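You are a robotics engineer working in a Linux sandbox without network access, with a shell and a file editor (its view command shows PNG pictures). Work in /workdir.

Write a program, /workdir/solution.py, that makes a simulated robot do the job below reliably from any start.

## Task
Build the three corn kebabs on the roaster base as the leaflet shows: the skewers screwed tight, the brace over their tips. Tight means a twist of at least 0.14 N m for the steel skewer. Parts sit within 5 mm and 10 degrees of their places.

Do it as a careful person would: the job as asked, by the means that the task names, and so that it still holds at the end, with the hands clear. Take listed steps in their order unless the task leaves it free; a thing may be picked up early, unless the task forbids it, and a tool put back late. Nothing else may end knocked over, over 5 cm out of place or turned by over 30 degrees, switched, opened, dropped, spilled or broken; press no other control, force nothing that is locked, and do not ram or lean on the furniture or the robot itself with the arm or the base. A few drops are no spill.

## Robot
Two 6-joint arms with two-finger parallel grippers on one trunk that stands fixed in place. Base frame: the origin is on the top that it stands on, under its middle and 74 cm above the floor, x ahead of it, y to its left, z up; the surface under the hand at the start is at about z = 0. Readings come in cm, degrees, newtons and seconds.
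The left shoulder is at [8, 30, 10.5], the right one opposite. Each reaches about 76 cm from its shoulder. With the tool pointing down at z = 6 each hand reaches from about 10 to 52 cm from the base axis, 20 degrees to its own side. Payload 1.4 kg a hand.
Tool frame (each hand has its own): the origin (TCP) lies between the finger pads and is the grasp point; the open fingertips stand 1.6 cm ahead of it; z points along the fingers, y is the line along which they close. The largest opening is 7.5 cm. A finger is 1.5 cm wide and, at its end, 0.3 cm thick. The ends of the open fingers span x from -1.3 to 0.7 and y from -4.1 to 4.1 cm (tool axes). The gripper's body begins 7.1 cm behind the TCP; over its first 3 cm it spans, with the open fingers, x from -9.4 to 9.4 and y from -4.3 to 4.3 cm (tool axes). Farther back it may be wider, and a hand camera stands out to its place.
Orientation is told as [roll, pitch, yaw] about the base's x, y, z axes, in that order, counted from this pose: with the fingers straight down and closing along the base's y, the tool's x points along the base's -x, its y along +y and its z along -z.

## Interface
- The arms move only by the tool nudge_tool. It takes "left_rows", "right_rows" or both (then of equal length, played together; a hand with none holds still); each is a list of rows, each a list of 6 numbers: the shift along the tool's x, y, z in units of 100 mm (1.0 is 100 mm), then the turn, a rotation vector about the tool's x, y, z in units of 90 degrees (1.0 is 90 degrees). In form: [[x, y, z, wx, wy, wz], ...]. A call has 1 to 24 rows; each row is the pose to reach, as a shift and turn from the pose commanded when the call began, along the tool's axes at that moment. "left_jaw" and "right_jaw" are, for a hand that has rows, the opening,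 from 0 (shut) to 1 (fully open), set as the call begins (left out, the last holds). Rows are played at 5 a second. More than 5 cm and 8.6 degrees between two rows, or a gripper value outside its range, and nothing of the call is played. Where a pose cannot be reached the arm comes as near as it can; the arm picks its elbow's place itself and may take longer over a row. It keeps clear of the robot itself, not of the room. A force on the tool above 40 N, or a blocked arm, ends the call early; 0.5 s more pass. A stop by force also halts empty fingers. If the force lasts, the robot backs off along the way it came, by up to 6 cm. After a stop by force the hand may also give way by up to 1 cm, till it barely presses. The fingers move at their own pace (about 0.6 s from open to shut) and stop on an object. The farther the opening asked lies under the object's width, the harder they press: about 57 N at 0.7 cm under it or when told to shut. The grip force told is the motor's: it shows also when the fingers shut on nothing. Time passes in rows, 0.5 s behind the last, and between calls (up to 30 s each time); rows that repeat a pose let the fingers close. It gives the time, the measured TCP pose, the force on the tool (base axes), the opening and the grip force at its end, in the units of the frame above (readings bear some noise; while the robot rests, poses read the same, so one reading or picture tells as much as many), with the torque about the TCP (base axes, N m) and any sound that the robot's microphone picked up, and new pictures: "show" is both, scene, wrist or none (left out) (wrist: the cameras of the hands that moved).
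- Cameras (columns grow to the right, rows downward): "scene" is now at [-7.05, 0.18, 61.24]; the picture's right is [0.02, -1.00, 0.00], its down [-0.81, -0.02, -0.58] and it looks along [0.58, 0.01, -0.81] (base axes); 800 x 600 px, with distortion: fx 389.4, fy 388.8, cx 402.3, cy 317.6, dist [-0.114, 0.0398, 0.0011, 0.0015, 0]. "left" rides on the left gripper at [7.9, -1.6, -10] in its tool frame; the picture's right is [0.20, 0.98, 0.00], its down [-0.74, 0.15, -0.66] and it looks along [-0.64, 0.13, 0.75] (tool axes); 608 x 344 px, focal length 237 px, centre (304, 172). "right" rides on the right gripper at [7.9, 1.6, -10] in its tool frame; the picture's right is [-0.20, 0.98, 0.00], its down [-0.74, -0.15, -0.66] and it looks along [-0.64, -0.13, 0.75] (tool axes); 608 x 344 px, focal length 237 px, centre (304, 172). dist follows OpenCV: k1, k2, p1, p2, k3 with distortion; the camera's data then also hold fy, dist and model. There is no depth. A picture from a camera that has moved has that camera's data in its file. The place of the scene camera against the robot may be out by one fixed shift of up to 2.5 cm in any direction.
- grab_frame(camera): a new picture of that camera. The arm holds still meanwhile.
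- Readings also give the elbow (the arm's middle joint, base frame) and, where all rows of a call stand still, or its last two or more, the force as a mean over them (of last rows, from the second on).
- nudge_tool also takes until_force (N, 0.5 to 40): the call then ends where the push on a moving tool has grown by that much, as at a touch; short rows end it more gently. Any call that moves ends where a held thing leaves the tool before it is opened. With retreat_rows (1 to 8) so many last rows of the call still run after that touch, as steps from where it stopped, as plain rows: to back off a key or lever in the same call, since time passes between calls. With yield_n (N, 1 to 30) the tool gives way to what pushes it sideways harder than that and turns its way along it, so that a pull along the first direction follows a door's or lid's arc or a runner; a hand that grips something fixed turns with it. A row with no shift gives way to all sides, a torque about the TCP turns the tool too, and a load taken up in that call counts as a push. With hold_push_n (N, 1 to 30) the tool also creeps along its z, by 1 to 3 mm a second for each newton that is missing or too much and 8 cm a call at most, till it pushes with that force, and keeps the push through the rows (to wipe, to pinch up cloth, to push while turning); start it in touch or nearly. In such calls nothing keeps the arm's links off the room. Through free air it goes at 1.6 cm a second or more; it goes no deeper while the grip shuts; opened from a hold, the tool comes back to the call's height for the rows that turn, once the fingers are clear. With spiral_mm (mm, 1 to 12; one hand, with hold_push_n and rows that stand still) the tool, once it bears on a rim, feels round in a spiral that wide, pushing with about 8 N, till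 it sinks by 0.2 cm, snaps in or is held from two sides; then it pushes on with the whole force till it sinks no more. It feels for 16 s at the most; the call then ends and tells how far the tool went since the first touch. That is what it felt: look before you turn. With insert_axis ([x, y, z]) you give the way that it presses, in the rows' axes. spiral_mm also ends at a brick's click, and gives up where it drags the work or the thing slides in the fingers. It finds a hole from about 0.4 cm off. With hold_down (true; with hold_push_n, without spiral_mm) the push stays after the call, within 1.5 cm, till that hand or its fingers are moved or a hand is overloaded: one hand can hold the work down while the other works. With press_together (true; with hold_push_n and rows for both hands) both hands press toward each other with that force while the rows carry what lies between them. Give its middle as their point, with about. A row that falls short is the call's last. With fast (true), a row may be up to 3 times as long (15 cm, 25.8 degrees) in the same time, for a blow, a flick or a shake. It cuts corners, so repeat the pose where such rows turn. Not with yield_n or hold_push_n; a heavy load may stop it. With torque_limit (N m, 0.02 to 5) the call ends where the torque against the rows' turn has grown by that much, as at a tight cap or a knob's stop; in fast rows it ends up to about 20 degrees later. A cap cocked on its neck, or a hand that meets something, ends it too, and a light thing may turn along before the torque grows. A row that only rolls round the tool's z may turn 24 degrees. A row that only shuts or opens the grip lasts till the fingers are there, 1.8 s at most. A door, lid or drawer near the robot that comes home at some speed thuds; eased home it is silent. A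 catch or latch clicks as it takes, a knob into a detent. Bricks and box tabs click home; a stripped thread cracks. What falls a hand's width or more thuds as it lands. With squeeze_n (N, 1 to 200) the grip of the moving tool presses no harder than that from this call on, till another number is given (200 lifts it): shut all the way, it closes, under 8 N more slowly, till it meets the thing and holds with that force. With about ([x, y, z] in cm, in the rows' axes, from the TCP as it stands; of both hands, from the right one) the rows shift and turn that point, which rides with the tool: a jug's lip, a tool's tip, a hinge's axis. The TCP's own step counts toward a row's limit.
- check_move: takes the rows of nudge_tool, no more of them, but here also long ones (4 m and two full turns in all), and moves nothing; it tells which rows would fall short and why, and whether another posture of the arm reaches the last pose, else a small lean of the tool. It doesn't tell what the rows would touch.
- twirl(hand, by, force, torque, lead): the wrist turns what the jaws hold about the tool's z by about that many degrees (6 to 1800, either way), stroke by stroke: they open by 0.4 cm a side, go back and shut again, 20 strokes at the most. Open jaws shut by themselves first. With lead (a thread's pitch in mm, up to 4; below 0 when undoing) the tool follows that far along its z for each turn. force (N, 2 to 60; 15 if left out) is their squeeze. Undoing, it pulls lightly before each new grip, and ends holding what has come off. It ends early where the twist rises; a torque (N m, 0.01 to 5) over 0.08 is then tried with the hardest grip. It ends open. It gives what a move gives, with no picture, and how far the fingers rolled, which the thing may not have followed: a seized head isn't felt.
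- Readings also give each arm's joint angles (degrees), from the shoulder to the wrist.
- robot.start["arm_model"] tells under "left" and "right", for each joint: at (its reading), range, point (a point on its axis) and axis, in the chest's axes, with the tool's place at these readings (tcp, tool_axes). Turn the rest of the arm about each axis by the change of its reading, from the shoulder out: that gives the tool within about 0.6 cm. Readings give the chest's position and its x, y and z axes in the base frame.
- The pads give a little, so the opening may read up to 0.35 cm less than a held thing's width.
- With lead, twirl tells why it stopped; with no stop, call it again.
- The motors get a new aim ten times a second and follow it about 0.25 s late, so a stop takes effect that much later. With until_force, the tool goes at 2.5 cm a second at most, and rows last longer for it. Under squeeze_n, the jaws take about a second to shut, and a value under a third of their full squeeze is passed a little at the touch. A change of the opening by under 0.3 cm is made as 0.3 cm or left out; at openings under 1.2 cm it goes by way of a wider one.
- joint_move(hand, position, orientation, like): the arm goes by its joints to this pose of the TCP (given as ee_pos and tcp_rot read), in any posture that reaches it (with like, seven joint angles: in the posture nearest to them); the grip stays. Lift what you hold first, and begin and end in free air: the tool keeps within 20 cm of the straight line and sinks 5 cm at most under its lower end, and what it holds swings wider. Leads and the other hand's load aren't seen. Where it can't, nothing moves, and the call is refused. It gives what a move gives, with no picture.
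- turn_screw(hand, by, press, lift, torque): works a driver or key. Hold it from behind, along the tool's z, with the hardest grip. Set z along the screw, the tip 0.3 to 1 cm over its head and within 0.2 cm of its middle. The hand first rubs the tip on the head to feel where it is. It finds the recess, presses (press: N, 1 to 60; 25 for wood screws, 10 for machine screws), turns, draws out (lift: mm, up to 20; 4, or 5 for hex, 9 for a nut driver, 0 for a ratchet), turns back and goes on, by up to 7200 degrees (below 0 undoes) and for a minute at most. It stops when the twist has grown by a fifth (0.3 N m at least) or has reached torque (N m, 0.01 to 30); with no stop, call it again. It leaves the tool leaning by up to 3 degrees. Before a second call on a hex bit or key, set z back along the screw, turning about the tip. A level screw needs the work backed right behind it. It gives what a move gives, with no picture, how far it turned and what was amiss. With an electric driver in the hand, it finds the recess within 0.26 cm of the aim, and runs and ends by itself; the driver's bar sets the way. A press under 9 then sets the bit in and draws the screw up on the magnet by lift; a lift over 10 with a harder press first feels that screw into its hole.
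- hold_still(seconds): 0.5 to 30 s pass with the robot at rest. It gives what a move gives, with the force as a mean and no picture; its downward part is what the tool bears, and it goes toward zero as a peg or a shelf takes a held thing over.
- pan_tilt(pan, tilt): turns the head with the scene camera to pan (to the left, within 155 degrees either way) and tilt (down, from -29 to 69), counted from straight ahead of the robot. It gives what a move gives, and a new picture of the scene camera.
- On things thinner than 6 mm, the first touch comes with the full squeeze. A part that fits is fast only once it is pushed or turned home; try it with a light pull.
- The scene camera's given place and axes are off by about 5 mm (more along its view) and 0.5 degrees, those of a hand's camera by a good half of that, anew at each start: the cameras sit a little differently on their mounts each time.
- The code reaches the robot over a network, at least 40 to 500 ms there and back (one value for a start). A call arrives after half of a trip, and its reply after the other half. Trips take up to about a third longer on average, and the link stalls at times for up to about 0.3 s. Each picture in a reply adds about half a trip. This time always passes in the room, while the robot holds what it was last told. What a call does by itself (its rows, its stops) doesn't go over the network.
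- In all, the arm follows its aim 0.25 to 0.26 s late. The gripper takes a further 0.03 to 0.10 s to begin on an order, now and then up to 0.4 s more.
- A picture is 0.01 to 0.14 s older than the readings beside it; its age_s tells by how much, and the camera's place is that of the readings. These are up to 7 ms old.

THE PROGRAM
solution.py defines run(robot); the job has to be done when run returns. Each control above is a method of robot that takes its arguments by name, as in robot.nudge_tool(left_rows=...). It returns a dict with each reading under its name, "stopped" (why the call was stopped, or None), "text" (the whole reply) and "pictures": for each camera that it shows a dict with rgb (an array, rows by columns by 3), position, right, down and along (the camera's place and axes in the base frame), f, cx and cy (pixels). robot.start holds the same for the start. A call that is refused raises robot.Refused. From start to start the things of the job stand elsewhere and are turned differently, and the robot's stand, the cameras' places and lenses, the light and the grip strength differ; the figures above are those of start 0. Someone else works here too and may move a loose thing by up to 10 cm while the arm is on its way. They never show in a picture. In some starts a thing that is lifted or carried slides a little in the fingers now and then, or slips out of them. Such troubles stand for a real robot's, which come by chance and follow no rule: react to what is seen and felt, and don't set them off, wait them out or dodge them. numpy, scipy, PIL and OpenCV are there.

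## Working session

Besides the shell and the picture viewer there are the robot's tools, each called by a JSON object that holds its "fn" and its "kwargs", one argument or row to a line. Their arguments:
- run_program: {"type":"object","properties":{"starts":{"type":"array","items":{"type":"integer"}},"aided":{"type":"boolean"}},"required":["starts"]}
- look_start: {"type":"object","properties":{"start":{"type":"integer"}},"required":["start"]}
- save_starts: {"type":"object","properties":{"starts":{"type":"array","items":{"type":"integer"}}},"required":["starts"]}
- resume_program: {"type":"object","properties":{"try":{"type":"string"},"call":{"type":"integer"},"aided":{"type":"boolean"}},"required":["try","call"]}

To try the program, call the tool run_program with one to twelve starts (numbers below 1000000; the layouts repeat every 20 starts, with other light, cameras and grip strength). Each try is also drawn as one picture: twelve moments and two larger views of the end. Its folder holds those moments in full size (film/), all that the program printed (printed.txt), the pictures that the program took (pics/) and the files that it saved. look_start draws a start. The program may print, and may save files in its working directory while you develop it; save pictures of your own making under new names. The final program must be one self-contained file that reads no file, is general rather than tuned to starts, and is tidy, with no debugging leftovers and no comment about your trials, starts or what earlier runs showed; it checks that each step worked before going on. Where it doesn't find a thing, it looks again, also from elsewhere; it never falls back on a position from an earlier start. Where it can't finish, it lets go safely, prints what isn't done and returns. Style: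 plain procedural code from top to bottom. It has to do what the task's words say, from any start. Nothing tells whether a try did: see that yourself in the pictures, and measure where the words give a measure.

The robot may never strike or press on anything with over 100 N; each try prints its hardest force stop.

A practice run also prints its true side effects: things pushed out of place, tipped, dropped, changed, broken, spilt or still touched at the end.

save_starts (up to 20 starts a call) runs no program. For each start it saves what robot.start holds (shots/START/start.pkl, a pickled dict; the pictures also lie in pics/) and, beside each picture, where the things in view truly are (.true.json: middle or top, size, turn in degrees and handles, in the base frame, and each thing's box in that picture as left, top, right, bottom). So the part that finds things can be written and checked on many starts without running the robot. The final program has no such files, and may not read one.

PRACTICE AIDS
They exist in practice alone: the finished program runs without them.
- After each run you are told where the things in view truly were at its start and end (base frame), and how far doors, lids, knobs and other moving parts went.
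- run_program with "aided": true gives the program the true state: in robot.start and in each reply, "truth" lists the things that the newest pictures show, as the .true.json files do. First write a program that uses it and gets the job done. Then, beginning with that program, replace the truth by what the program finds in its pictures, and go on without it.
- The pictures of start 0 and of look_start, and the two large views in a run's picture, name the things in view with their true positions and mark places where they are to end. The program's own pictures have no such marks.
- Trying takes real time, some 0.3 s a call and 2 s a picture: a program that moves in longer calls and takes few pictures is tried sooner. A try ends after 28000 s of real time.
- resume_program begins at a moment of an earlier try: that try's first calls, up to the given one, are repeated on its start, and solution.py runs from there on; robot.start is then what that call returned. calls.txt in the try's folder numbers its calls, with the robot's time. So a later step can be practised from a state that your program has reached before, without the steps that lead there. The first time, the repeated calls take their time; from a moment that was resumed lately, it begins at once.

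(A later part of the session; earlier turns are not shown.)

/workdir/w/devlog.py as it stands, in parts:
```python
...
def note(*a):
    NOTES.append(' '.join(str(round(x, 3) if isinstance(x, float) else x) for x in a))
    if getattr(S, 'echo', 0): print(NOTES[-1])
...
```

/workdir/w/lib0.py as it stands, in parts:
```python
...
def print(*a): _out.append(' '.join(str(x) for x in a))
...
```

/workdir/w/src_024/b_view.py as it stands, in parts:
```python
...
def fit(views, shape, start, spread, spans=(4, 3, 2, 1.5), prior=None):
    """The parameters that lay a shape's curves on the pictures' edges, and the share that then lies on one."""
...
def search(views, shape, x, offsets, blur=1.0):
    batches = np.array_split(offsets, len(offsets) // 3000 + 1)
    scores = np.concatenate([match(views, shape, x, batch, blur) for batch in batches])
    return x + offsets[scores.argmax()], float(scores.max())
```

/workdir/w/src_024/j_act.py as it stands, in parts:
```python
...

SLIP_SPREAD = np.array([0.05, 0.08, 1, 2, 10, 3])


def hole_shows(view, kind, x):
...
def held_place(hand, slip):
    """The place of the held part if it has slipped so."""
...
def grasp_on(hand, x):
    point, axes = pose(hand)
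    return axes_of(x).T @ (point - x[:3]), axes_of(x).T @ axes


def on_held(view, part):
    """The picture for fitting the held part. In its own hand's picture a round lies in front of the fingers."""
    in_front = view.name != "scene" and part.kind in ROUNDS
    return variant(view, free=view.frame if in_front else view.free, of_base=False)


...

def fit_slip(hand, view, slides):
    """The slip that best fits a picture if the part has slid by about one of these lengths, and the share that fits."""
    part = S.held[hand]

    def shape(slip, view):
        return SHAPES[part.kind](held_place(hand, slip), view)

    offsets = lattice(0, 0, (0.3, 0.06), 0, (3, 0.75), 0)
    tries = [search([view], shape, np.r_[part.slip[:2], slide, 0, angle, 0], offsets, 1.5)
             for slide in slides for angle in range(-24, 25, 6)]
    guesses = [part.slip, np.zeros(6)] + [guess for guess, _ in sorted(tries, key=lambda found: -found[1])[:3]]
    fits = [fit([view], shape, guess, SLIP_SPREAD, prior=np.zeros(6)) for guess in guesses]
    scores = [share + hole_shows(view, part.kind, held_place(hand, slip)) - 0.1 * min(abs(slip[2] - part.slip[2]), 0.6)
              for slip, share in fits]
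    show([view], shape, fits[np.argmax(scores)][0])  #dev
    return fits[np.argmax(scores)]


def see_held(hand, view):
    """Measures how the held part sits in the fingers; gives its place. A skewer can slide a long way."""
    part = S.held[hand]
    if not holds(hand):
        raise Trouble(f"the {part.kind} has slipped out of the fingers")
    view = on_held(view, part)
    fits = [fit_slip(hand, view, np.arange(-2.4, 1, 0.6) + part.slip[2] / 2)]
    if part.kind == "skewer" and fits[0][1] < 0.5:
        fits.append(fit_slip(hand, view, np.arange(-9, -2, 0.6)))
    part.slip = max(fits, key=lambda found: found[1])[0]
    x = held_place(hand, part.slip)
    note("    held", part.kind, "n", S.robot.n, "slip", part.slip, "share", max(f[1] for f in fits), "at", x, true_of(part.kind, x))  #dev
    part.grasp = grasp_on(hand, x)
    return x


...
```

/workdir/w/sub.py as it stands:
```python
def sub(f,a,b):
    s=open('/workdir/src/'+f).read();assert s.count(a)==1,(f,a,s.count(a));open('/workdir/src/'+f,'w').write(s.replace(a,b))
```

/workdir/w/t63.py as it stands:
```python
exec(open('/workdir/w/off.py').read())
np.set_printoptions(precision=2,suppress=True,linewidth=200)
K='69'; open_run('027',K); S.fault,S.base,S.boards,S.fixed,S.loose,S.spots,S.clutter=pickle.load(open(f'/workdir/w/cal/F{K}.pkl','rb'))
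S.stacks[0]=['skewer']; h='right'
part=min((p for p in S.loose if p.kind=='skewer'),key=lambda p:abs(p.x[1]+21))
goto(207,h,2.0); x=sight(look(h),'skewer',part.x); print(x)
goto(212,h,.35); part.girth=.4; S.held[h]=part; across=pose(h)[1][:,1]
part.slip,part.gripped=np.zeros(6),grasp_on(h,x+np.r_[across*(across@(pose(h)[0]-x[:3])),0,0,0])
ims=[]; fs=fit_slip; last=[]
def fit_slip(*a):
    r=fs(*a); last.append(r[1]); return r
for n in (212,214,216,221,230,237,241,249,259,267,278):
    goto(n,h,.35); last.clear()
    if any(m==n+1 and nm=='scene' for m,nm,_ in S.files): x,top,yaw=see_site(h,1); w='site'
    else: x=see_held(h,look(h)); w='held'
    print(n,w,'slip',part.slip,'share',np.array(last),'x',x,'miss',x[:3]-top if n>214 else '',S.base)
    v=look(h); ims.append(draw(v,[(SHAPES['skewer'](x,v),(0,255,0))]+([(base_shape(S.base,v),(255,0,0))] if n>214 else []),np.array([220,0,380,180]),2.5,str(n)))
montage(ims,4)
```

```bash
cd /workdir && cat src/i_plan.py src/d_move.py
```

```text
# ---------------------------------------------------------------- planning grasps
# A grasp is the tool's pose in the axes of the part. A site is where a part is to go on.

PAD = np.array([-0.15, 0, 0.8])  # the point of the finger pads through which a part's axis runs
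WIDTHS = {"skewer": 2 * ROD, "brace": 2 * KNOB_RADIUS,
          **{kind: 2 * radius + 0.1 for kind, (radius, _) in ROUNDS.items()}}
PLAY = 1.6  # how much wider than a part the fingers open round it
LIFT = 2.8  # how far a part is lifted before it is carried off
HOVER = 1.3  # how far above its site a part is lined up


def grasp_at(height, pitch, spin=0.0):
    axes = tool_axes(spin, pitch)
    return height * UP - axes @ PAD, axes


def grasp_heights(kind, pitch):
    """Rounds are held as low as the fingertips allow, skewers as low as leaves the hand clear of tip and ground.
    Fingers that come from the side may take a skewer anywhere, best by its nut."""
    cosine, sine = np.cos(np.radians(pitch)), abs(np.sin(np.radians(pitch)))
    if kind in ROUNDS:
        return [0.8 * cosine + 1.05 * sine + 0.25]
    if kind == "brace":
        return [3.3]
    if abs(pitch) > 70:
        return [NUT_HEIGHT / 2, 3.5, 5, 7]
    return [min(4.3 + 0.2 * max(44 - abs(pitch), 0, abs(pitch) - 50), 8)]


def girth(kind, grasp):
    """How wide a part is between the pads."""
    return 2 * NUT_RADIUS if kind == "skewer" and (grasp[0] + grasp[1] @ PAD)[2] < NUT_HEIGHT else WIDTHS[kind]


def posture(hand, point, axes, grasp):
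    """The joint angles at which a part in this grasp has this pose."""
    return joints_for(hand, point + axes @ grasp[0], axes @ grasp[1])


def ease(q):
    """How comfortable a posture is."""
    return min(joint_room(q), 15) / 30 - abs(q[5]) / 200 - abs(q[4]) / 200


def way_in(hand, q, width, room):
    """A posture a little way off, from which the open hand has a straight way to this one."""
    point, axes = true_pose(hand, q)
    back = unit(axes[:, 0] * [1, 1, 0])
    for up, aside in ((4.5, 0), (4, 3), (4, -3), (8.5, 0), (1.5, 5), (3, -7), (1.5, -7), (6, -5), (6, 5)):
        path = line(hand, (point, axes), (point + up * UP + aside * back, axes))
        if (joint_room(path[-1]) > 2 and min(clearance(hand, path[-1], w, room) for w in (0, width)) > 0.7
                and all(clearance(hand, q, width, room) > 0 for q in path)):
            return path[-1]
    return None


def picks(hand, part, pitch):
    """Yields ways to take hold of a part with the fingers at this pitch to its axis, best first."""
    room, others, options = obstacles(hand), obstacles(hand, part), []
    places = [part.x]
    if part.kind in ROUNDS and lies(part.x):
        places.append(place_of(part.x[:3] + axis_of(part.x) * ROUNDS[part.kind][1], axes_of(part.x) @ about(0, 180)))
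    for x, height, spin in product(places, grasp_heights(part.kind, pitch), range(0, 360, 10)):
        point, axes = grasp_at(height, pitch, spin)
        for higher, spare in ((0, PLAY), (0, 1.0), (0.35, 1.0)) + ((0.55, 1.0),) * lies(part.x):
            grasp = point + higher * axes_of(x)[2], axes
            q, width = posture(hand, x[:3], axes_of(x), grasp), girth(part.kind, grasp) + spare
            untried = all(distance(q, bad) > 2.5 for bad in S.failed)
            if joint_room(q) > 3 and untried and clearance(hand, q, width, room) > 0:
                lifted = posture(hand, x[:3] + UP, axes_of(x), grasp)
                score = min(clearance(hand, lifted, width, others), 1) + min(off_body(hand, q), 7) / 5
                score += ease(q) + spare / 2 - higher - height / 4
                options.append(SimpleNamespace(hand=hand, part=part, x=x, grasp=grasp, q=q, width=width, score=score))
                break
    for option in sorted(options, key=lambda option: -option.score):
        lifted = posture(hand, option.x[:3] + LIFT * UP, axes_of(option.x), option.grasp)
        if clearance(hand, lifted, 0, others) > 0:
            option.entry = way_in(hand, option.q, option.width, room)
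            if option.entry is not None and allowed_loosely(hand, [*np.linspace(option.entry, option.q, 4), lifted]):
                yield option


def plan_mount(hand, kind, grasp, site, ahead=False):
    """The part's axes with which it best goes down onto a site, and how low it gets; or None.
    Ahead of the pick any such axes will do, but they must leave room to spare."""
    room, width, best = obstacles(hand), WIDTHS[kind] + 1.2, None
    heights = np.linspace(site.top[2] + HOVER, site.seat, int(2 * (site.top[2] + HOVER - site.seat)) + 2)
    for yaw in site.yaws:
        path, gaps = [posture(hand, np.r_[site.top[:2], heights[0]], about(2, yaw), grasp)], []
        while joint_room(path[-1]) > (5 if ahead else 2.5) and len(gaps) < len(heights):
            gaps.append(clearance(hand, path[-1], width, room))
            if gaps[-1] < (0.05 if ahead else -0.1):
                gaps.pop()
                break
            height = heights[min(len(gaps), len(heights) - 1)]
            path.append(posture(hand, np.r_[site.top[:2], height], about(2, yaw), grasp))
        if gaps and heights[len(gaps) - 1] <= site.seat + site.slide + 0.01:
            low = heights[len(gaps) - 1]
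            score = ease(path[0]) + min(gaps[0], 2) / 2 + min(np.median(gaps), 1) - 0.4 * low
            if best is None or score > best.score:
                best = SimpleNamespace(axes=about(2, yaw), low=low, score=score)
            if ahead:
                break
    return best


def nearer_first(point):
    return sorted(HANDS, key=lambda hand: norm(point - shoulder(hand)))


def plan_direct(part, site):
    """A pick with which the part can go straight onto the site, or None."""
    pitches = (44, 40, 48, 35, 30, 25, 20) if part.kind == "skewer" else (30, 35, 25, 40, 44, 20, 50, 57, 65)
    if lies(part.x):
        pitches = (65, 58, 72) if part.kind in ROUNDS else ()
    for pitch, hand in product(pitches, nearer_first(part.x[:3])):
        for pick in picks(hand, part, pitch):
            if plan_mount(hand, part.kind, pick.grasp, site, True):
                return pick
            if part.kind != "brace":
                break
    return None


def free_spots(part):
    """Level places with room all round, those in front of the base first."""
    points = lattice((14, 2), (44, 2), 0) + [28, 0, 0]
    room = np.vstack([obstacles(hand, part) for hand in HANDS])
    room = room[room[:, 2] - room[:, 3] < 4]
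    reach = abs(PART_BALLS[part.kind][:, :2]).max() + 1.5
    for point in sorted(points, key=lambda point: norm(point - S.base[:3] + [16, 0, 0])):
        on_board = above_ground(point + np.vstack([arc(reach), np.zeros(3)]) + 0.5 * UP) < 0
        gap = (cdist([point[:2]], room[:, :2]) - room[:, 3]).min()
        if (on_board.all() or not on_board.any()) and gap > reach + 1.5:
            yield point + BOARD * on_board[0] * UP


def can_put(hand, part, grasp, x, room, margin):
    """Whether the hand has room to lower a part in this grasp to the place x and to let it go."""
    width, path = girth(part.kind, grasp) + 1.2, [posture(hand, x[:3] + z * UP, axes_of(x), grasp) for z in (0.1, 2, 4)]
    return (all(joint_room(q) > 3 + 5 * margin and clearance(hand, q, width, room) > margin for q in path)
            and allowed_loosely(hand, path))


def plan_put(hand, part, grasp, spot):
    """Yields places at the spot where a part in this grasp can be let go, upright or on its side."""
    room, spin, outward = obstacles(hand, part), bearing(grasp[1][:, 1]) - 90, bearing(spot - shoulder(hand))
    leans = {"skewer": (0, 96, -96), "brace": (0,)}.get(part.kind, (0, 90))
    for lean, swing in product(leans, (0, -30, 30, -60, 60, -90, 90, -120, 120, 180)):
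        axes = about(2, outward + swing) @ about(1, lean) @ about(2, -spin)
        laid = SimpleNamespace(kind=part.kind, x=place_of(spot, axes))
        laid.x[2] += spot[2] - underside(laid)
        own = balls_of(laid)
        if (ball_gap(own, room) > 1 and (above_ground(own[:, :3]) - own[:, 3]).min() > -0.6
                and can_put(hand, part, grasp, laid.x, room, 0)):
            yield laid.x


def plan_relay(part, site, pitches=None, onward=plan_direct):
    """A pick, and a place to set the part down from where there is a way onward to the site; or None."""
    if pitches is None:
        pitches = (20, 0, 35, -20, 10, -10, -30)
        if lies(part.x):
            pitches = (60, 75, 90) if part.kind in ROUNDS else (-55, 62, -50, 57, -62, 68, -68)
    options = [pick for pitch, hand in product(pitches, nearer_first(part.x[:3]))
               for pick in islice(picks(hand, part, pitch), 1)]
    turns = 5 if part.kind == "brace" or lies(part.x) else 1
    for spot in islice(free_spots(part), 0, 90, 3) if options else ():
        for pick in options[:4]:
            for x in islice(plan_put(pick.hand, part, pick.grasp, spot), turns):
                was, part.x = part.x, x
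                plan = onward(part, site)
                part.x = was
                if plan:
                    return pick, x
    return None


def plan_rescue(part, site):
    """A fallen skewer that cannot be stood up where it lies is first laid down at a free spot."""
    if part.kind == "skewer" and lies(part.x):
        return plan_relay(part, site, (90, -90, -75, 75, 105, -105, -120, 120, -135), plan_relay)
    return None


def plans_for(parts, site):
    """Yields picks of these parts, each with the place where it has to be set down first (None for the direct ones)."""
    for pick in filter(None, (plan_direct(part, site) for part in parts)):
        yield pick, None
    yield from filter(None, (plan_relay(part, site) or plan_rescue(part, site) for part in parts))


def plan_strokes(foot, height, pitches, width, least):
    """The hand, grasp and range of yaws with the longest clockwise stroke about a skewer; or None."""
    options = []
    for hand, pitch in product(HANDS, pitches):
        room, grasp = obstacles(hand), grasp_at(height, pitch)
        yaws = np.arange(175, -180, -5) + bearing(foot - shoulder(hand))
        path = [posture(hand, foot, about(2, yaw), grasp) for yaw in yaws]
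        free = [joint_room(q) > 3 and clearance(hand, q, width + PLAY, room) > 0.15 for q in path]
        edges = np.flatnonzero(np.diff(np.r_[0, free, 0])).reshape(-1, 2)
        for first, end in edges[edges[:, 1] - edges[:, 0] > least / 5]:
            options.append(SimpleNamespace(hand=hand, width=width, yaws=yaws[first:end], path=path[first:end]))
    for option in sorted(options, key=lambda option: -len(option.yaws)):
        for option.door in np.argsort(abs(np.arange(len(option.yaws)) - len(option.yaws) / 2)):
            option.entry = way_in(option.hand, option.path[option.door], width + PLAY, obstacles(option.hand))
            if option.entry is not None:
                return option
    return None


def site_for(kind, k):
    """Where a part goes on at stud k: the top, the seat's height and how far the part may slide to it by itself."""
    x, yaws = seat(kind, k, S.stacks[k]), range(0, 360, 10)
    top = np.r_[x[:2], S.base[2] + (STUD_TOP if kind == "skewer" else BOSS_TOP + SKEWER)]
    if kind == "skewer":
        return SimpleNamespace(top=top, seat=x[2], slide=0, yaws=yaws)
    if kind == "brace":
        return SimpleNamespace(top=top, seat=x[2] + 0.1, slide=0.7, yaws=x[5] + 120 * np.arange(3))
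    return SimpleNamespace(top=top, seat=x[2] + 0.3, slide=4.2, yaws=yaws)

# ---------------------------------------------------------------- moving

JOINT_LAG = np.array([0.15, 0.33, 0.42, 0.33, 0.3, 0.3])  # how far friction keeps a joint behind its command


class Trouble(Exception):
    """A step did not work."""


def told_pose(hand):
    axes = Rotation.from_euler("xyz", S.reply[hand + "_tcp_rot"], degrees=True).as_matrix() @ TOOL_DOWN
    return np.array(S.reply[hand + "_ee_pos"]), axes


def joints(hand):
    return inverse(hand, *told_pose(hand))


def pose(hand):
    return true_pose(hand, joints(hand))


def opening(hand):
    return S.reply[hand + "_width"]


def rows_for(hand, path):
    point, axes = forward(hand, S.command[hand])
    poses = [forward(hand, q) for q in path]
    return {hand + "_rows": [np.r_[axes.T @ (p - point) / 10, turn_of(axes.T @ a) / 90].tolist() for p, a in poses]}


def play(hand, path, jaw=None, **options):
    """One call through these joint angles. Tells why it did not get to their end, if it did not."""
    if jaw is not None:
        options[hand + "_jaw"] = float(np.clip(jaw / FULL_OPEN, 0, 1))
    try:
        S.reply = S.robot.nudge_tool(**rows_for(hand, path), **options)
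    except S.robot.Refused as refusal:
        S.goal[hand] = S.command[hand]
        raise Trouble(refusal)
    short = "out of reach" in S.reply["text"] or norm(forward(hand, path[-1])[0] - told_pose(hand)[0]) > 3
    stopped = S.reply["stopped"] or ("it fell short" if short else None)
    S.command[hand] = path[-1]
    if stopped:
        S.command[hand] = S.goal[hand] = joints(hand)
    return stopped


def pace(hand, path, step):
    """A path of joint angles cut anew into rows of even length that ease in and out."""
    poses = [forward(hand, q) for q in path]
    lengths = [max(norm(b[0] - a[0]) / step, norm(turn_of(a[1].T @ b[1])) / min(7, 4 * step),
                   abs(change).max() / 9, 1e-6)
               for a, b, change in zip(poses, poses[1:], np.diff(path, axis=0))]
    done = np.r_[0, np.cumsum(lengths)]
    weights = np.r_[0.5, np.ones(max(int(np.ceil(done[-1] - 1.25)), 0)), 0.5, 0.25] if done[-1] > 0.3 else np.ones(1)
    stops = np.cumsum(weights) / weights.sum() * done[-1]
    return np.array([np.interp(stops, done, column) for column in np.array(path).T]).T


def follow(hand, path, step=3.5, jaw=None, **options):
    """Takes the hand along a path of joint angles that begins at its last goal, leading each joint by its lag."""
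    lead, before, rows = S.command[hand] - S.goal[hand], S.goal[hand], []
    for q in pace(hand, [before] + list(path), step):
        lead = lead + (np.sign(q - before) * JOINT_LAG - lead) * np.minimum(abs(q - before) / 0.4, 1)
        rows, before = rows + [q + lead], q
    S.goal[hand] = np.array(path[-1])
    for first in range(0, len(rows), 24):
        stopped = play(hand, rows[first:first + 24], jaw, **options)
        if stopped:
            return stopped
    return None


def line(hand, start, end):
    """The joint angles along a straight way between two poses."""
    swing = turn_of(start[1].T @ end[1])
    count = int(max(norm(end[0] - start[0]) / 1.5, norm(swing) / 5)) + 1
    return [joints_for(hand, start[0] + (end[0] - start[0]) * k / count, start[1] @ turn(swing * k / count))
            for k in range(1, count + 1)]


def goal(hand):
    return true_pose(hand, S.goal[hand])


def move(hand, point, axes=None, **options):
    """Takes the tool along a straight line to a pose."""
    start = goal(hand)
    path = line(hand, start, (np.array(point, float), start[1] if axes is None else axes))
    if min(joint_room(q) for q in path) < 0:
        raise Trouble(f"the {hand} hand does not reach {np.round(point)}")
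    return follow(hand, path, **options)


def settle(hand, within, ahead=np.zeros(3)):
    """Works against the joints' friction until the point ahead of the TCP is at its goal; height counts less."""
    for _ in range(6):
        (point, axes), (aim, aim_axes) = pose(hand), goal(hand)
        if norm((point + axes @ ahead - aim - aim_axes @ ahead) * [1, 1, 0.4]) < within:
            return
        error, lag = S.goal[hand] - joints(hand), S.command[hand] - joints(hand)
        lead = np.sign(error) * np.clip(lag * np.sign(error), 0.6 * JOINT_LAG, 1.2)
        play(hand, [S.goal[hand] + np.where(abs(error) < 0.4 * JOINT_LAG, lag, lead)])


def anchor(hand):
    """Rows count from the commanded pose, which no reading tells; this sets it."""
    point, axes = forward(hand, S.goal[hand])
    angles = Rotation.from_matrix(axes @ TOOL_DOWN.T).as_euler("xyz", degrees=True)
    S.reply = S.robot.joint_move(hand=hand, position=point.tolist(), orientation=angles.tolist(),
                                 like=list(S.reply[hand + "_joint angles"]))
    S.command[hand] = S.goal[hand]


def grip(hand, width, squeeze=200, rows=4):
    play(hand, [S.command[hand]] * rows, width, squeeze_n=squeeze)
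    return opening(hand)


def look(name):
    picture = S.robot.grab_frame(camera=name)["pictures"][name]
    return make_view(name, picture, {hand: (joints(hand), opening(hand)) for hand in HANDS})


def begin(robot):
    S.robot, S.reply = robot, robot.start
    S.fault = {"left": USUAL_FAULT.copy(), "right": USUAL_FAULT.copy(), "scene": np.zeros(6)}
    S.command = {hand: joints(hand) for hand in HANDS}
    S.goal = dict(S.command)
    S.held = {hand: None for hand in HANDS}
    S.loose, S.boards, S.fixed, S.clutter = [], [], NOTHING, NOTHING
    S.base, S.stacks = None, [[], [], []]  # the kinds of the parts that are on each stud, from the bottom up
    S.failed, S.chance = [], np.random.default_rng(0)
```

```bash
cd /workdir && grep -l "cal/H" w/*.py; cat w/rp.py; for f in $(grep -l "cal/H" w/*.py | tail -2); do echo "== $f"; cat $f; done; ls runs/019_start25 runs/027_start69
```

```text
w/dump1.py
w/hd.py
w/t33.py
w/t34.py
w/t35.py
# exec'd helper: replay(RUN, upto, code, hook) runs the run's own solution offline; returns its namespace
import glob,sys,os
def replay(name,upto=10**6,code=None,hook=None):
    d=glob.glob('/workdir/runs/'+name)[0]
    src=open(code or d+'/solution.py').read()
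    ns={};exec(compile(src,'solution.py','exec'),ns)
    if hook: hook(ns)
    cwd=os.getcwd();os.chdir(d)
    ns['REPLAY']=(d+'/log.pkl',upto);ns['run'](None);os.chdir(cwd);return ns
== w/t34.py
exec(open('w/dev.py').read())
ims=[]
def draw(name,ns):
  L=load_log('runs/%s/log.pkl'%name);H=pickle.load(open('w/cal/H%s.pkl'%name,'rb'))
  for d in [d for d in H if d['both']][ns]:
    vars(S).update(d['state']);S.reply=d['reply'];h=d['hand']
    v=make_view('scene',_unpack(L[d['n']][2])['pictures']['scene'],{g:(joints(g),opening(g)) for g in HANDS})
    q=joints(h);q=q+joint_error(h,q,S.fault[h]);k,a=linkage(h,q);p,_=pose(h);k=k+p-k[4]
    out=about(2,q[0])@about(1,q[1]+q[2]+q[3]-180)@[1,0,0]
    im=cv2.resize(((v.image[...,::-1]/255.)**.55*255).astype(np.uint8),None,fx=2,fy=2,interpolation=cv2.INTER_CUBIC)
    def pl(P,c): cv2.polylines(im,[(project(v,P)*2).astype(np.int32)],False,c,1)
    pl(k[1:],(0,0,255));pl([k[3],k[3]+8*out],(0,255,0))
    for t in (2,4,6,8): cv2.circle(im,tuple((project(v,k[3]+t*out)*2).astype(int)),2,(0,255,0),-1)
    for c in (k[2],k[3]): pl(rim(c,unit(v.eye-c),4.5,v.eye+UP),(255,0,255))
    u=(project(v,k[3])*2).astype(int);x0=np.clip(u[0]-200,0,1200);y0=np.clip(u[1]-200,0,800);ims.append(im[y0:y0+400,x0:x0+400])
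draw('017_start7',slice(0,60,10));draw('017_start18',slice(0,60,10))
sheet(ims,4)
== w/t35.py
exec(open('w/dev.py').read())
R=[]
for k in STARTS:
    for p in pickle.load(open('w/cal/M%d.pkl'%k,'rb'))[2]: R.append((p.kind,k,p.share,p.col))
for kind in SHAPES:
    print(kind,'share',np.sort([r[2] for r in R if r[0]==kind])[:6],'col',np.sort([r[3] for r in R if r[0]==kind])[:6] if kind in ROUNDS else '')
H=pickle.load(open('w/cal/H017_start2.pkl','rb'));vars(S).update(H[-1]['state'])
for h in HANDS: print([round(float(clearance(h,stance(h,*p),7.5,obstacles(h))),1) for p in SURVEY])
runs/019_start25:
calls.txt
film
film.png
log.pkl
out.txt
ov
pics
printed.txt
solution.py

runs/027_start69:
calls.txt
film
film.png
pics
printed.txt
solution.py
```

```bash
cd /workdir && cat w/hd.py; cat w/dev.py; cat w/t33.py; grep -h "held" runs/019_start25/out.txt | head -5; for r in 018 019 022; do grep -h "    held" runs/${r}_*/out.txt | python3 -c "
import sys,re,collections
import numpy as np
D=collections.defaultdict(list)
for l in sys.stdin:
    m=re.search(r'held (\w+).*share ([0-9.]+)',l)
    if m: D[m[1]].append(float(m[2]))
for k,v in D.items(): v=np.array(v); print(k,len(v),(v<.58).sum(),(v<.5).sum(),np.sort(v)[:8].round(2))
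"; done
```

```text
exec(open('/workdir/w/dev.py').read())
def cases(name,what='held'):
    L=load_log('/workdir/runs/%s/log.pkl'%name)
    for d in pickle.load(open('/workdir/w/cal/H%s.pkl'%name,'rb')):
        if d['what']!=what: continue
        vars(S).update(d['state']);S.reply=d['reply'];hand=d['hand'];n=d['n'];S.robot=SimpleNamespace(n=n,f=None)
        arms={h:(joints(h),opening(h)) for h in HANDS}
        pic=lambda n,h: make_view(h,_unpack(L[n][2])['pictures'][h],arms)
        T=S.robot.truth=[t for m in (n,n-d['both']) for t in L[m][2].get('truth') or []]
        yield SimpleNamespace(part=S.held[hand],wrist=pic(n-d['both'],hand),scene=pic(n,'scene') if d['both'] else None,T=T,**d)
def terr(c,kind,x):
    T=[np.array(t['centre']) for t in c.T if kind in t['name'] and 'brace' not in t['name'] and 'board' not in t['name']]
    m=x[:3]+axis_of(x)*(ROUNDS[kind][1]/2 if kind in ROUNDS else 6.75)
    return min((t-m for t in T),key=norm) if T else np.full(3,np.nan)
import pickle,glob,sys,time
for f in sorted(glob.glob('/workdir/src/[a-y]_*.py')): exec(compile(open(f).read(),f,'exec'))
np.set_printoptions(precision=2,suppress=True,linewidth=200)
note=print
def fresh(): S.stacks=[[],[],[]];S.base=None;S.failed=[];S.loose=[];S.fault={'left':USUAL_FAULT.copy(),'right':USUAL_FAULT.copy(),'scene':np.zeros(6)}
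def rq(r,h): return inverse(h,np.array(r[h+'_ee_pos']),Rotation.from_euler('xyz',r[h+'_tcp_rot'],degrees=True).as_matrix()@TOOL_DOWN)
def overlay(v,curves,size=300,pad=1.3,gam=0.7,txt=''):
    U=project(v,np.vstack(curves));u=(U.min(0)+U.max(0))/2;s=size/((U.max(0)-U.min(0)).max()*pad)
    M=np.array([[s,0,size/2-u[0]*s],[0,s,size/2-u[1]*s]])
    im=cv2.warpAffine(v.image[...,::-1],M,(size,size),flags=cv2.INTER_CUBIC);im=((im/255.)**gam*255).astype(np.uint8)
    for p in (U-u)*s+size/2: cv2.circle(im,(int(round(p[0])),int(round(p[1]))),1,(255,0,255),-1)
    cv2.putText(im,txt,(2,12),0,.45,(255,0,0),1)
    return im
def sheet(ims,cols=6,out='/workdir/w/o.png'):
    ims=list(ims)
    while len(ims)%cols: ims.append(ims[0]*0)
    cv2.imwrite(out,np.vstack([np.hstack(ims[i:i+cols]) for i in range(0,len(ims),cols)]))
exec(open('/workdir/w/devlog.py').read().split('_run = run')[0].replace('def note(','def note2('))
def dataset(k,cal=True):
    """views of the survey of start k, truth"""
    d=sorted(glob.glob('/workdir/runs/01[012]_start%d'%k))[0];L=load_log(d+'/log.pkl');fresh();V=[];T=[];last=L[0][2]
    for name,kw,r in L[1:]:
        if 'time' in r: last=r
        for t in r.get('truth') or []:
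            if not any(t['name']==u['name'] and norm(np.array(t['centre'])-u['centre'])<1 for u in T): T.append(t)
        for h,p in _unpack(r)['pictures'].items():
            V.append(make_view(h,p,{g:(rq(last,g),last[g+'_width']) for g in HANDS}))
    if cal:
        S.fault,S.spots,poses=pickle.load(open('/workdir/w/cal/%d.pkl'%k,'rb'))
        for v,p in zip(V,poses): place_view(v);v.eye,v.axes,v.f=p
    return V,T
STARTS=[0,1,2]+list(range(4,20))

def crop(v,p,r,size=100):
    u=project(v,p);s=size/(2*r*v.f/((p-v.eye)@v.axes[:,2]))
    return cv2.warpAffine(v.image[...,::-1],np.array([[s,0,size/2-u[0]*s],[0,s,size/2-u[1]*s]]),(size,size),flags=cv2.INTER_CUBIC)
exec(open('w/dev.py').read())
L=load_log('runs/017_start7/log.pkl');H=pickle.load(open('w/cal/H017_start7.pkl','rb'))
d=[d for d in H if d['n']==757][0];vars(S).update(d['state'])
for n in (757,759,760,768):
    r=L[n][2] if 'time' in L[n][2] else L[n-1][2];q=rq(r,'left');k,a=linkage('left',q);print(n,q,'\n',k)
    pts=np.vstack([np.linspace(k[1],k[2],9),k[3]])
    D=cdist(pts,ROBOT_BALLS[:,:3])-ROBOT_BALLS[:,3];print(D.min(1),D.argmin(1))
print(r['text'][-300:])
r=L[760][2];q=rq(r,'left');p,a=true_pose('left',q)
print('tool axes',a.T)
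for k,f in enumerate(studs(S.base)):
    for z in (14.75,12,8): print(k,z,'in tool',(f+z*UP-p)@a*mirror('left'))
print('wrist in tool',(linkage('left',q)[0][2:4]-p)@a)
print(clearance('left',q,4.8,obstacles('left',*S.loose)))
    held skewer n 80 slip [ 0.03 -0.02  0.    0.27  0.14  0.04] share 0.937 [0.94 0.94 0.94 0.93 0.93] at [ 43.92 -18.84   1.27   0.36  -0.19   0.04] true-est [ 0.14  0.07 -0.02]
    held skewer n 82 slip [-0.03  0.02 -2.17 -0.32 -2.61 -0.01] share 0.783 [0.39 0.28 0.72 0.72 0.71] at [ 43.67 -18.87   1.76  -1.62  -0.52   0.07] true-est [-0.28 -0.07  0.19]
    held skewer n 85 slip [-0.02  0.   -2.19 -0.36 -2.25 -0.02] share 0.634 [0.63 0.35 0.6  0.61 0.6 ] at [44.73 -1.45  4.7   1.38  0.71 19.85] true-est [-0.19 -0.33  0.15]
    held skewer n 90 slip [-0.03 -0.02 -2.21  0.07 -2.98  0.05] share 0.79 [0.77 0.37 0.77 0.78 0.77] at [45.   -1.15  2.67 -0.9  -0.95 19.89] true-est [-0.19 -0.33  0.18]
    held skewer n 92 slip [-0.03 -0.03 -2.22  0.08 -3.53  0.09] share 0.734 [0.71 0.44 0.72 0.72 0.71] at [45.39 -1.02  1.38 -2.02 -1.7  19.9 ] true-est [-0.25 -0.18  0.28]
skewer 142 1 1 [0.49 0.58 0.6  0.61 0.62 0.62 0.62 0.63]
corn 212 10 0 [0.53 0.54 0.55 0.56 0.56 0.56 0.57 0.57]
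zucchini 101 0 0 [0.6  0.64 0.67 0.67 0.69 0.7  0.7  0.71]
sausage 104 0 0 [0.65 0.65 0.66 0.67 0.69 0.7  0.7  0.7 ]
brace 32 1 0 [0.58 0.6  0.61 0.61 0.62 0.63 0.66 0.68]
skewer 210 0 0 [0.6  0.6  0.61 0.61 0.61 0.62 0.63 0.64]
corn 441 47 3 [0.48 0.5  0.5  0.5  0.51 0.51 0.51 0.52]
zucchini 178 0 0 [0.69 0.7  0.7  0.7  0.7  0.71 0.72 0.72]
sausage 184 1 0 [0.57 0.63 0.64 0.64 0.64 0.65 0.65 0.66]
brace 81 4 0 [0.56 0.56 0.57 0.57 0.59 0.59 0.59 0.6 ]
skewer 280 1 1 [0.47 0.6  0.61 0.61 0.62 0.63 0.64 0.64]
corn 451 24 3 [0.34 0.43 0.5  0.51 0.51 0.52 0.52 0.52]
zucchini 201 2 0 [0.58 0.58 0.61 0.62 0.64 0.64 0.65 0.66]
sausage 234 2 1 [0.48 0.56 0.58 0.62 0.63 0.63 0.64 0.64]
brace 70 5 0 [0.52 0.52 0.54 0.54 0.56 0.59 0.59 0.6 ]
```

```bash
cd /workdir && cp -r src w/src_027b && python3 - <<'E'
exec(open('w/sub.py').read())
sub('j_act.py','''def fit_slip(hand, view, slides):
    """The slip that best fits a picture if the part has slid by about one of these lengths, and the share that fits."""
''','''def fit_slip(hand, view, slides, shifts=(0,), spread=SLIP_SPREAD):
    """The slip that best fits a picture, from about one of these slides and shifts on, and the share that fits."""
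''')
sub('j_act.py','''    tries = [search([view], shape, np.r_[part.slip[:2], slide, 0, angle, 0], offsets, 1.5)
             for slide in slides for angle in range(-24, 25, 6)]
    guesses = [part.slip, np.zeros(6)] + [guess for guess, _ in sorted(tries, key=lambda found: -found[1])[:3]]
    fits = [fit([view], shape, guess, SLIP_SPREAD, prior=np.zeros(6)) for guess in guesses]
''','''    tries = [search([view], shape, np.r_[part.slip[:2] + [shift, 0], slide, 0, angle, 0], offsets, 1.5)
             for shift, slide, angle in product(shifts, slides, range(-24, 25, 6))]
    tries = sorted(tries, key=lambda found: -found[1])[:2 + len(shifts)]
    guesses = [part.slip, np.zeros(6)] + [guess for guess, _ in tries]
    fits = [fit([view], shape, guess, spread, prior=np.zeros(6)) for guess in guesses]
''')
sub('j_act.py','''    """Measures how the held part sits in the fingers; gives its place. A skewer can slide a long way."""
''','''    """Measures how the held part sits in the fingers; gives its place. A skewer can slide a long way.
    If a part has been knocked across the pads, its slip counts from there on."""
''')
sub('j_act.py','''    view = on_held(view, part)
    fits = [fit_slip(hand, view, np.arange(-2.4, 1, 0.6) + part.slip[2] / 2)]
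    if part.kind == "skewer" and fits[0][1] < 0.5:
        fits.append(fit_slip(hand, view, np.arange(-9, -2, 0.6)))
    part.slip = max(fits, key=lambda found: found[1])[0]
''','''    view, slides = on_held(view, part), np.arange(-2.4, 1, 0.6) + part.slip[2] / 2
    fits = [fit_slip(hand, view, slides)]
    if part.kind == "skewer" and fits[0][1] < 0.5:
        fits.append(fit_slip(hand, view, np.arange(-9, -2, 0.6)))
    part.slip, share = max(fits, key=lambda found: found[1])
    if share < 0.58:
        slip, better = fit_slip(hand, view, slides, np.arange(-1.5, 1.6, 0.5), KNOCK_SPREAD)
        note("    knock", part.kind, slip, share, better)  #dev
        if better > max(share + 0.15, 0.6):
            part.gripped, part.slip = grasp_on(hand, held_place(hand, slip)), np.zeros(6)
''')
sub('j_act.py','''SLIP_SPREAD = np.array([0.05, 0.08, 1, 2, 10, 3])
''','''SLIP_SPREAD = np.array([0.05, 0.08, 1, 2, 10, 3])
KNOCK_SPREAD = np.array([0.7, 0.08, 1, 2, 20, 3])
''')
E
python3 w/t63.py 2>&1 | cut -c1-220; grep -n "def show\|def true_of\|def note" -A6 w/devlog.py | head -60
```

```text
[ 42.26 -20.92   1.28   0.33   0.06   0.  ]
212 held slip [-0.02  0.02  0.01 -0.32  0.04 -0.05] share [0.83] x [ 42.25 -20.99   1.29   0.31   0.38  -0.05] miss  [36.57  5.67  0.03  0.    0.    0.59]
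214 held slip [ 0.01  0.03  0.07 -0.2   2.37 -0.16] share [0.78] x [ 41.65 -21.15   3.64   3.71   1.08  -0.21] miss  [36.57  5.67  0.03  0.    0.    0.59]
216 site slip [ 0.   -0.01 -0.03 -0.21 -0.55  0.06] share [0.86] x [33.21  9.88  4.72 -0.14 -1.61 40.37] miss [-0.81 -0.4   2.33] [36.57  5.67  0.03  0.    0.    0.59]
221 site slip [-0.01  0.   -0.02 -0.21 -0.48 -0.01] share [0.78] x [33.6  10.15  2.85  0.03 -0.74 40.26] miss [-0.42 -0.03  0.44] [36.57  5.67  0.03  0.    0.    0.59]
230 site slip [-0.    0.   -0.03 -0.37 -0.8  -0.02] share [0.88] x [33.59  9.63  2.47  0.5   0.48 40.43] miss [-0.32 -0.5   0.02] [36.57  5.67  0.03  0.    0.    0.59]
237 site slip [-0.    0.01 -0.03 -0.38 -0.55 -0.04] share [0.87] x [33.65  9.86  2.83  1.    0.56 40.2 ] miss [-0.42 -0.36  0.46] [36.57  5.67  0.03  0.    0.    0.59]
241 site slip [-0.01  0.01 -0.03 -0.37 -0.77 -0.05] share [0.88] x [33.37  9.44  2.99  1.49  1.34 40.27] miss [-0.73 -0.78  0.6 ] [36.57  5.67  0.03  0.    0.    0.59]
249 site slip [-0.    0.01  0.   -0.19  0.04 -0.29] share [0.46 0.46 0.71] x [33.32  9.54  2.32 -4.43 -4.36 40.01] miss [-0.78 -0.65 -0.02] [36.57  5.67  0.03  0.    0.    0.59]
259 site slip [ 0.01 -0.   -0.09 -0.11  4.95  0.02] share [0.78] x [33.56 10.26  2.28 -5.99 -8.54 40.6 ] miss [-0.46  0.    0.03] [36.57  5.67  0.03  0.    0.    0.59]
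267 site slip [ 0.01 -0.01 -0.09  0.19  4.79  0.14] share [0.74] x [33.37 10.09  3.55 -6.34 -9.73 40.79] miss [-0.78 -0.1   1.15] [36.57  5.67  0.03  0.    0.    0.59]
278 held slip [ 0.02  0.02 -0.09 -0.1   4.25 -0.49] share [0.76] x [32.58  9.19  1.34  0.35 -3.71 39.86] miss [-1.56 -1.   -1.06] [36.57  5.67  0.03  0.    0.    0.59]
6:def note(*a):
7-    NOTES.append(' '.join(str(round(x, 3) if isinstance(x, float) else x) for x in a))
8-    if getattr(S, 'echo', 0): print(NOTES[-1])
9-def _pack(r):
10-    r = dict(r)
11-    r['pictures'] = {k: dict(p, rgb=cv2.imencode('.png', p['rgb'], [cv2.IMWRITE_PNG_COMPRESSION, 1])[1]) for k, p in (r.get('pictures') or {}).items()}
12-    return r
--
23:def true_of(kind, x):
24-    T = [np.array(t['centre']) for t in S.robot.truth or [] if kind in t['name'] and ('brace' in t['name']) == (kind == 'brace')]
25-    c = x[:3] + axis_of(x) * (ROUNDS[kind][1] / 2 if kind in ROUNDS else 6.75)
26-    return 'true-est %s' % min((t - c for t in T), key=norm) if T and kind != 'brace' else ''
27:def show(views, shape, p):
28-    if not S.robot.f: return
29-    os.makedirs('ov', exist_ok=True)
30-    for name in {v.name for v in views}:
31-        vs = [v for v in views if v.name == name]
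32-        im = cv2.resize(vs[0].image[..., ::-1], None, fx=2, fy=2, interpolation=cv2.INTER_CUBIC)
33-        for v in vs:
```

```bash
cd /workdir && sed -n 205,292p runs/027_start69/calls.txt | cut -c1-200
```

```text
205 409.1 s nudge_tool
206 409.4 s grab_frame
207 409.8 s grab_frame
208 412.5 s nudge_tool
209 414.4 s nudge_tool
210 414.6 s grab_frame
211 415.1 s grab_frame
212 417.1 s nudge_tool
213 418.2 s nudge_tool
214 419.2 s nudge_tool
215 420.1 s nudge_tool
216 421.1 s nudge_tool
217 422.1 s nudge_tool
218 422.4 s grab_frame
219 422.9 s grab_frame
220 424.9 s nudge_tool
221 426.8 s nudge_tool
222 427.8 s nudge_tool
223 428.9 s nudge_tool
224 429.9 s nudge_tool
225 430.9 s nudge_tool
226 431.9 s nudge_tool
227 432.9 s nudge_tool
228 433.1 s grab_frame
229 433.5 s grab_frame
230 436.5 s nudge_tool
231 438.0 s nudge_tool
232 438.9 s nudge_tool
233 439.9 s nudge_tool
234 440.9 s nudge_tool
235 441.9 s nudge_tool
236 442.2 s grab_frame
237 442.7 s grab_frame
238 445.1 s nudge_tool
239 446.9 s nudge_tool
240 447.9 s nudge_tool
241 448.9 s nudge_tool
242 449.9 s nudge_tool
243 451.1 s nudge_tool
244 452.1 s nudge_tool
245 453.2 s nudge_tool
246 455.2 s nudge_tool
247 455.5 s grab_frame
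248 457.5 s nudge_tool
249 457.8 s grab_frame
250 460.0 s nudge_tool
251 460.2 s grab_frame
252 462.0 s nudge_tool
253 463.8 s nudge_tool
254 467.5 s nudge_tool
255 468.6 s joint_move
256 468.9 s grab_frame
257 471.3 s nudge_tool
258 471.6 s grab_frame
259 473.7 s nudge_tool
260 474.0 s grab_frame
261 477.4 s nudge_tool
262 477.7 s grab_frame
263 482.1 s nudge_tool
264 482.4 s grab_frame
265 484.3 s nudge_tool
266 484.6 s grab_frame
267 486.5 s nudge_tool
268 486.8 s grab_frame
269 489.1 s nudge_tool
270 489.4 s grab_frame
271 494.2 s nudge_tool
272 494.5 s grab_frame
273 497.1 s nudge_tool
274 497.4 s grab_frame
275 500.6 s nudge_tool
276 501.0 s grab_frame
277 503.1 s nudge_tool
278 503.5 s grab_frame
279 506.4 s nudge_tool
280 508.6 s nudge_tool
281 508.9 s grab_frame
282 511.4 s nudge_tool
283 514.9 s nudge_tool
284 515.2 s grab_frame
285 518.8 s nudge_tool
286 519.1 s grab_frame
287 522.3 s nudge_tool
288 523.3 s joint_move
289 525.3 s nudge_tool
290 525.7 s grab_frame
291 527.9 s nudge_tool
292 528.2 s grab_frame
```

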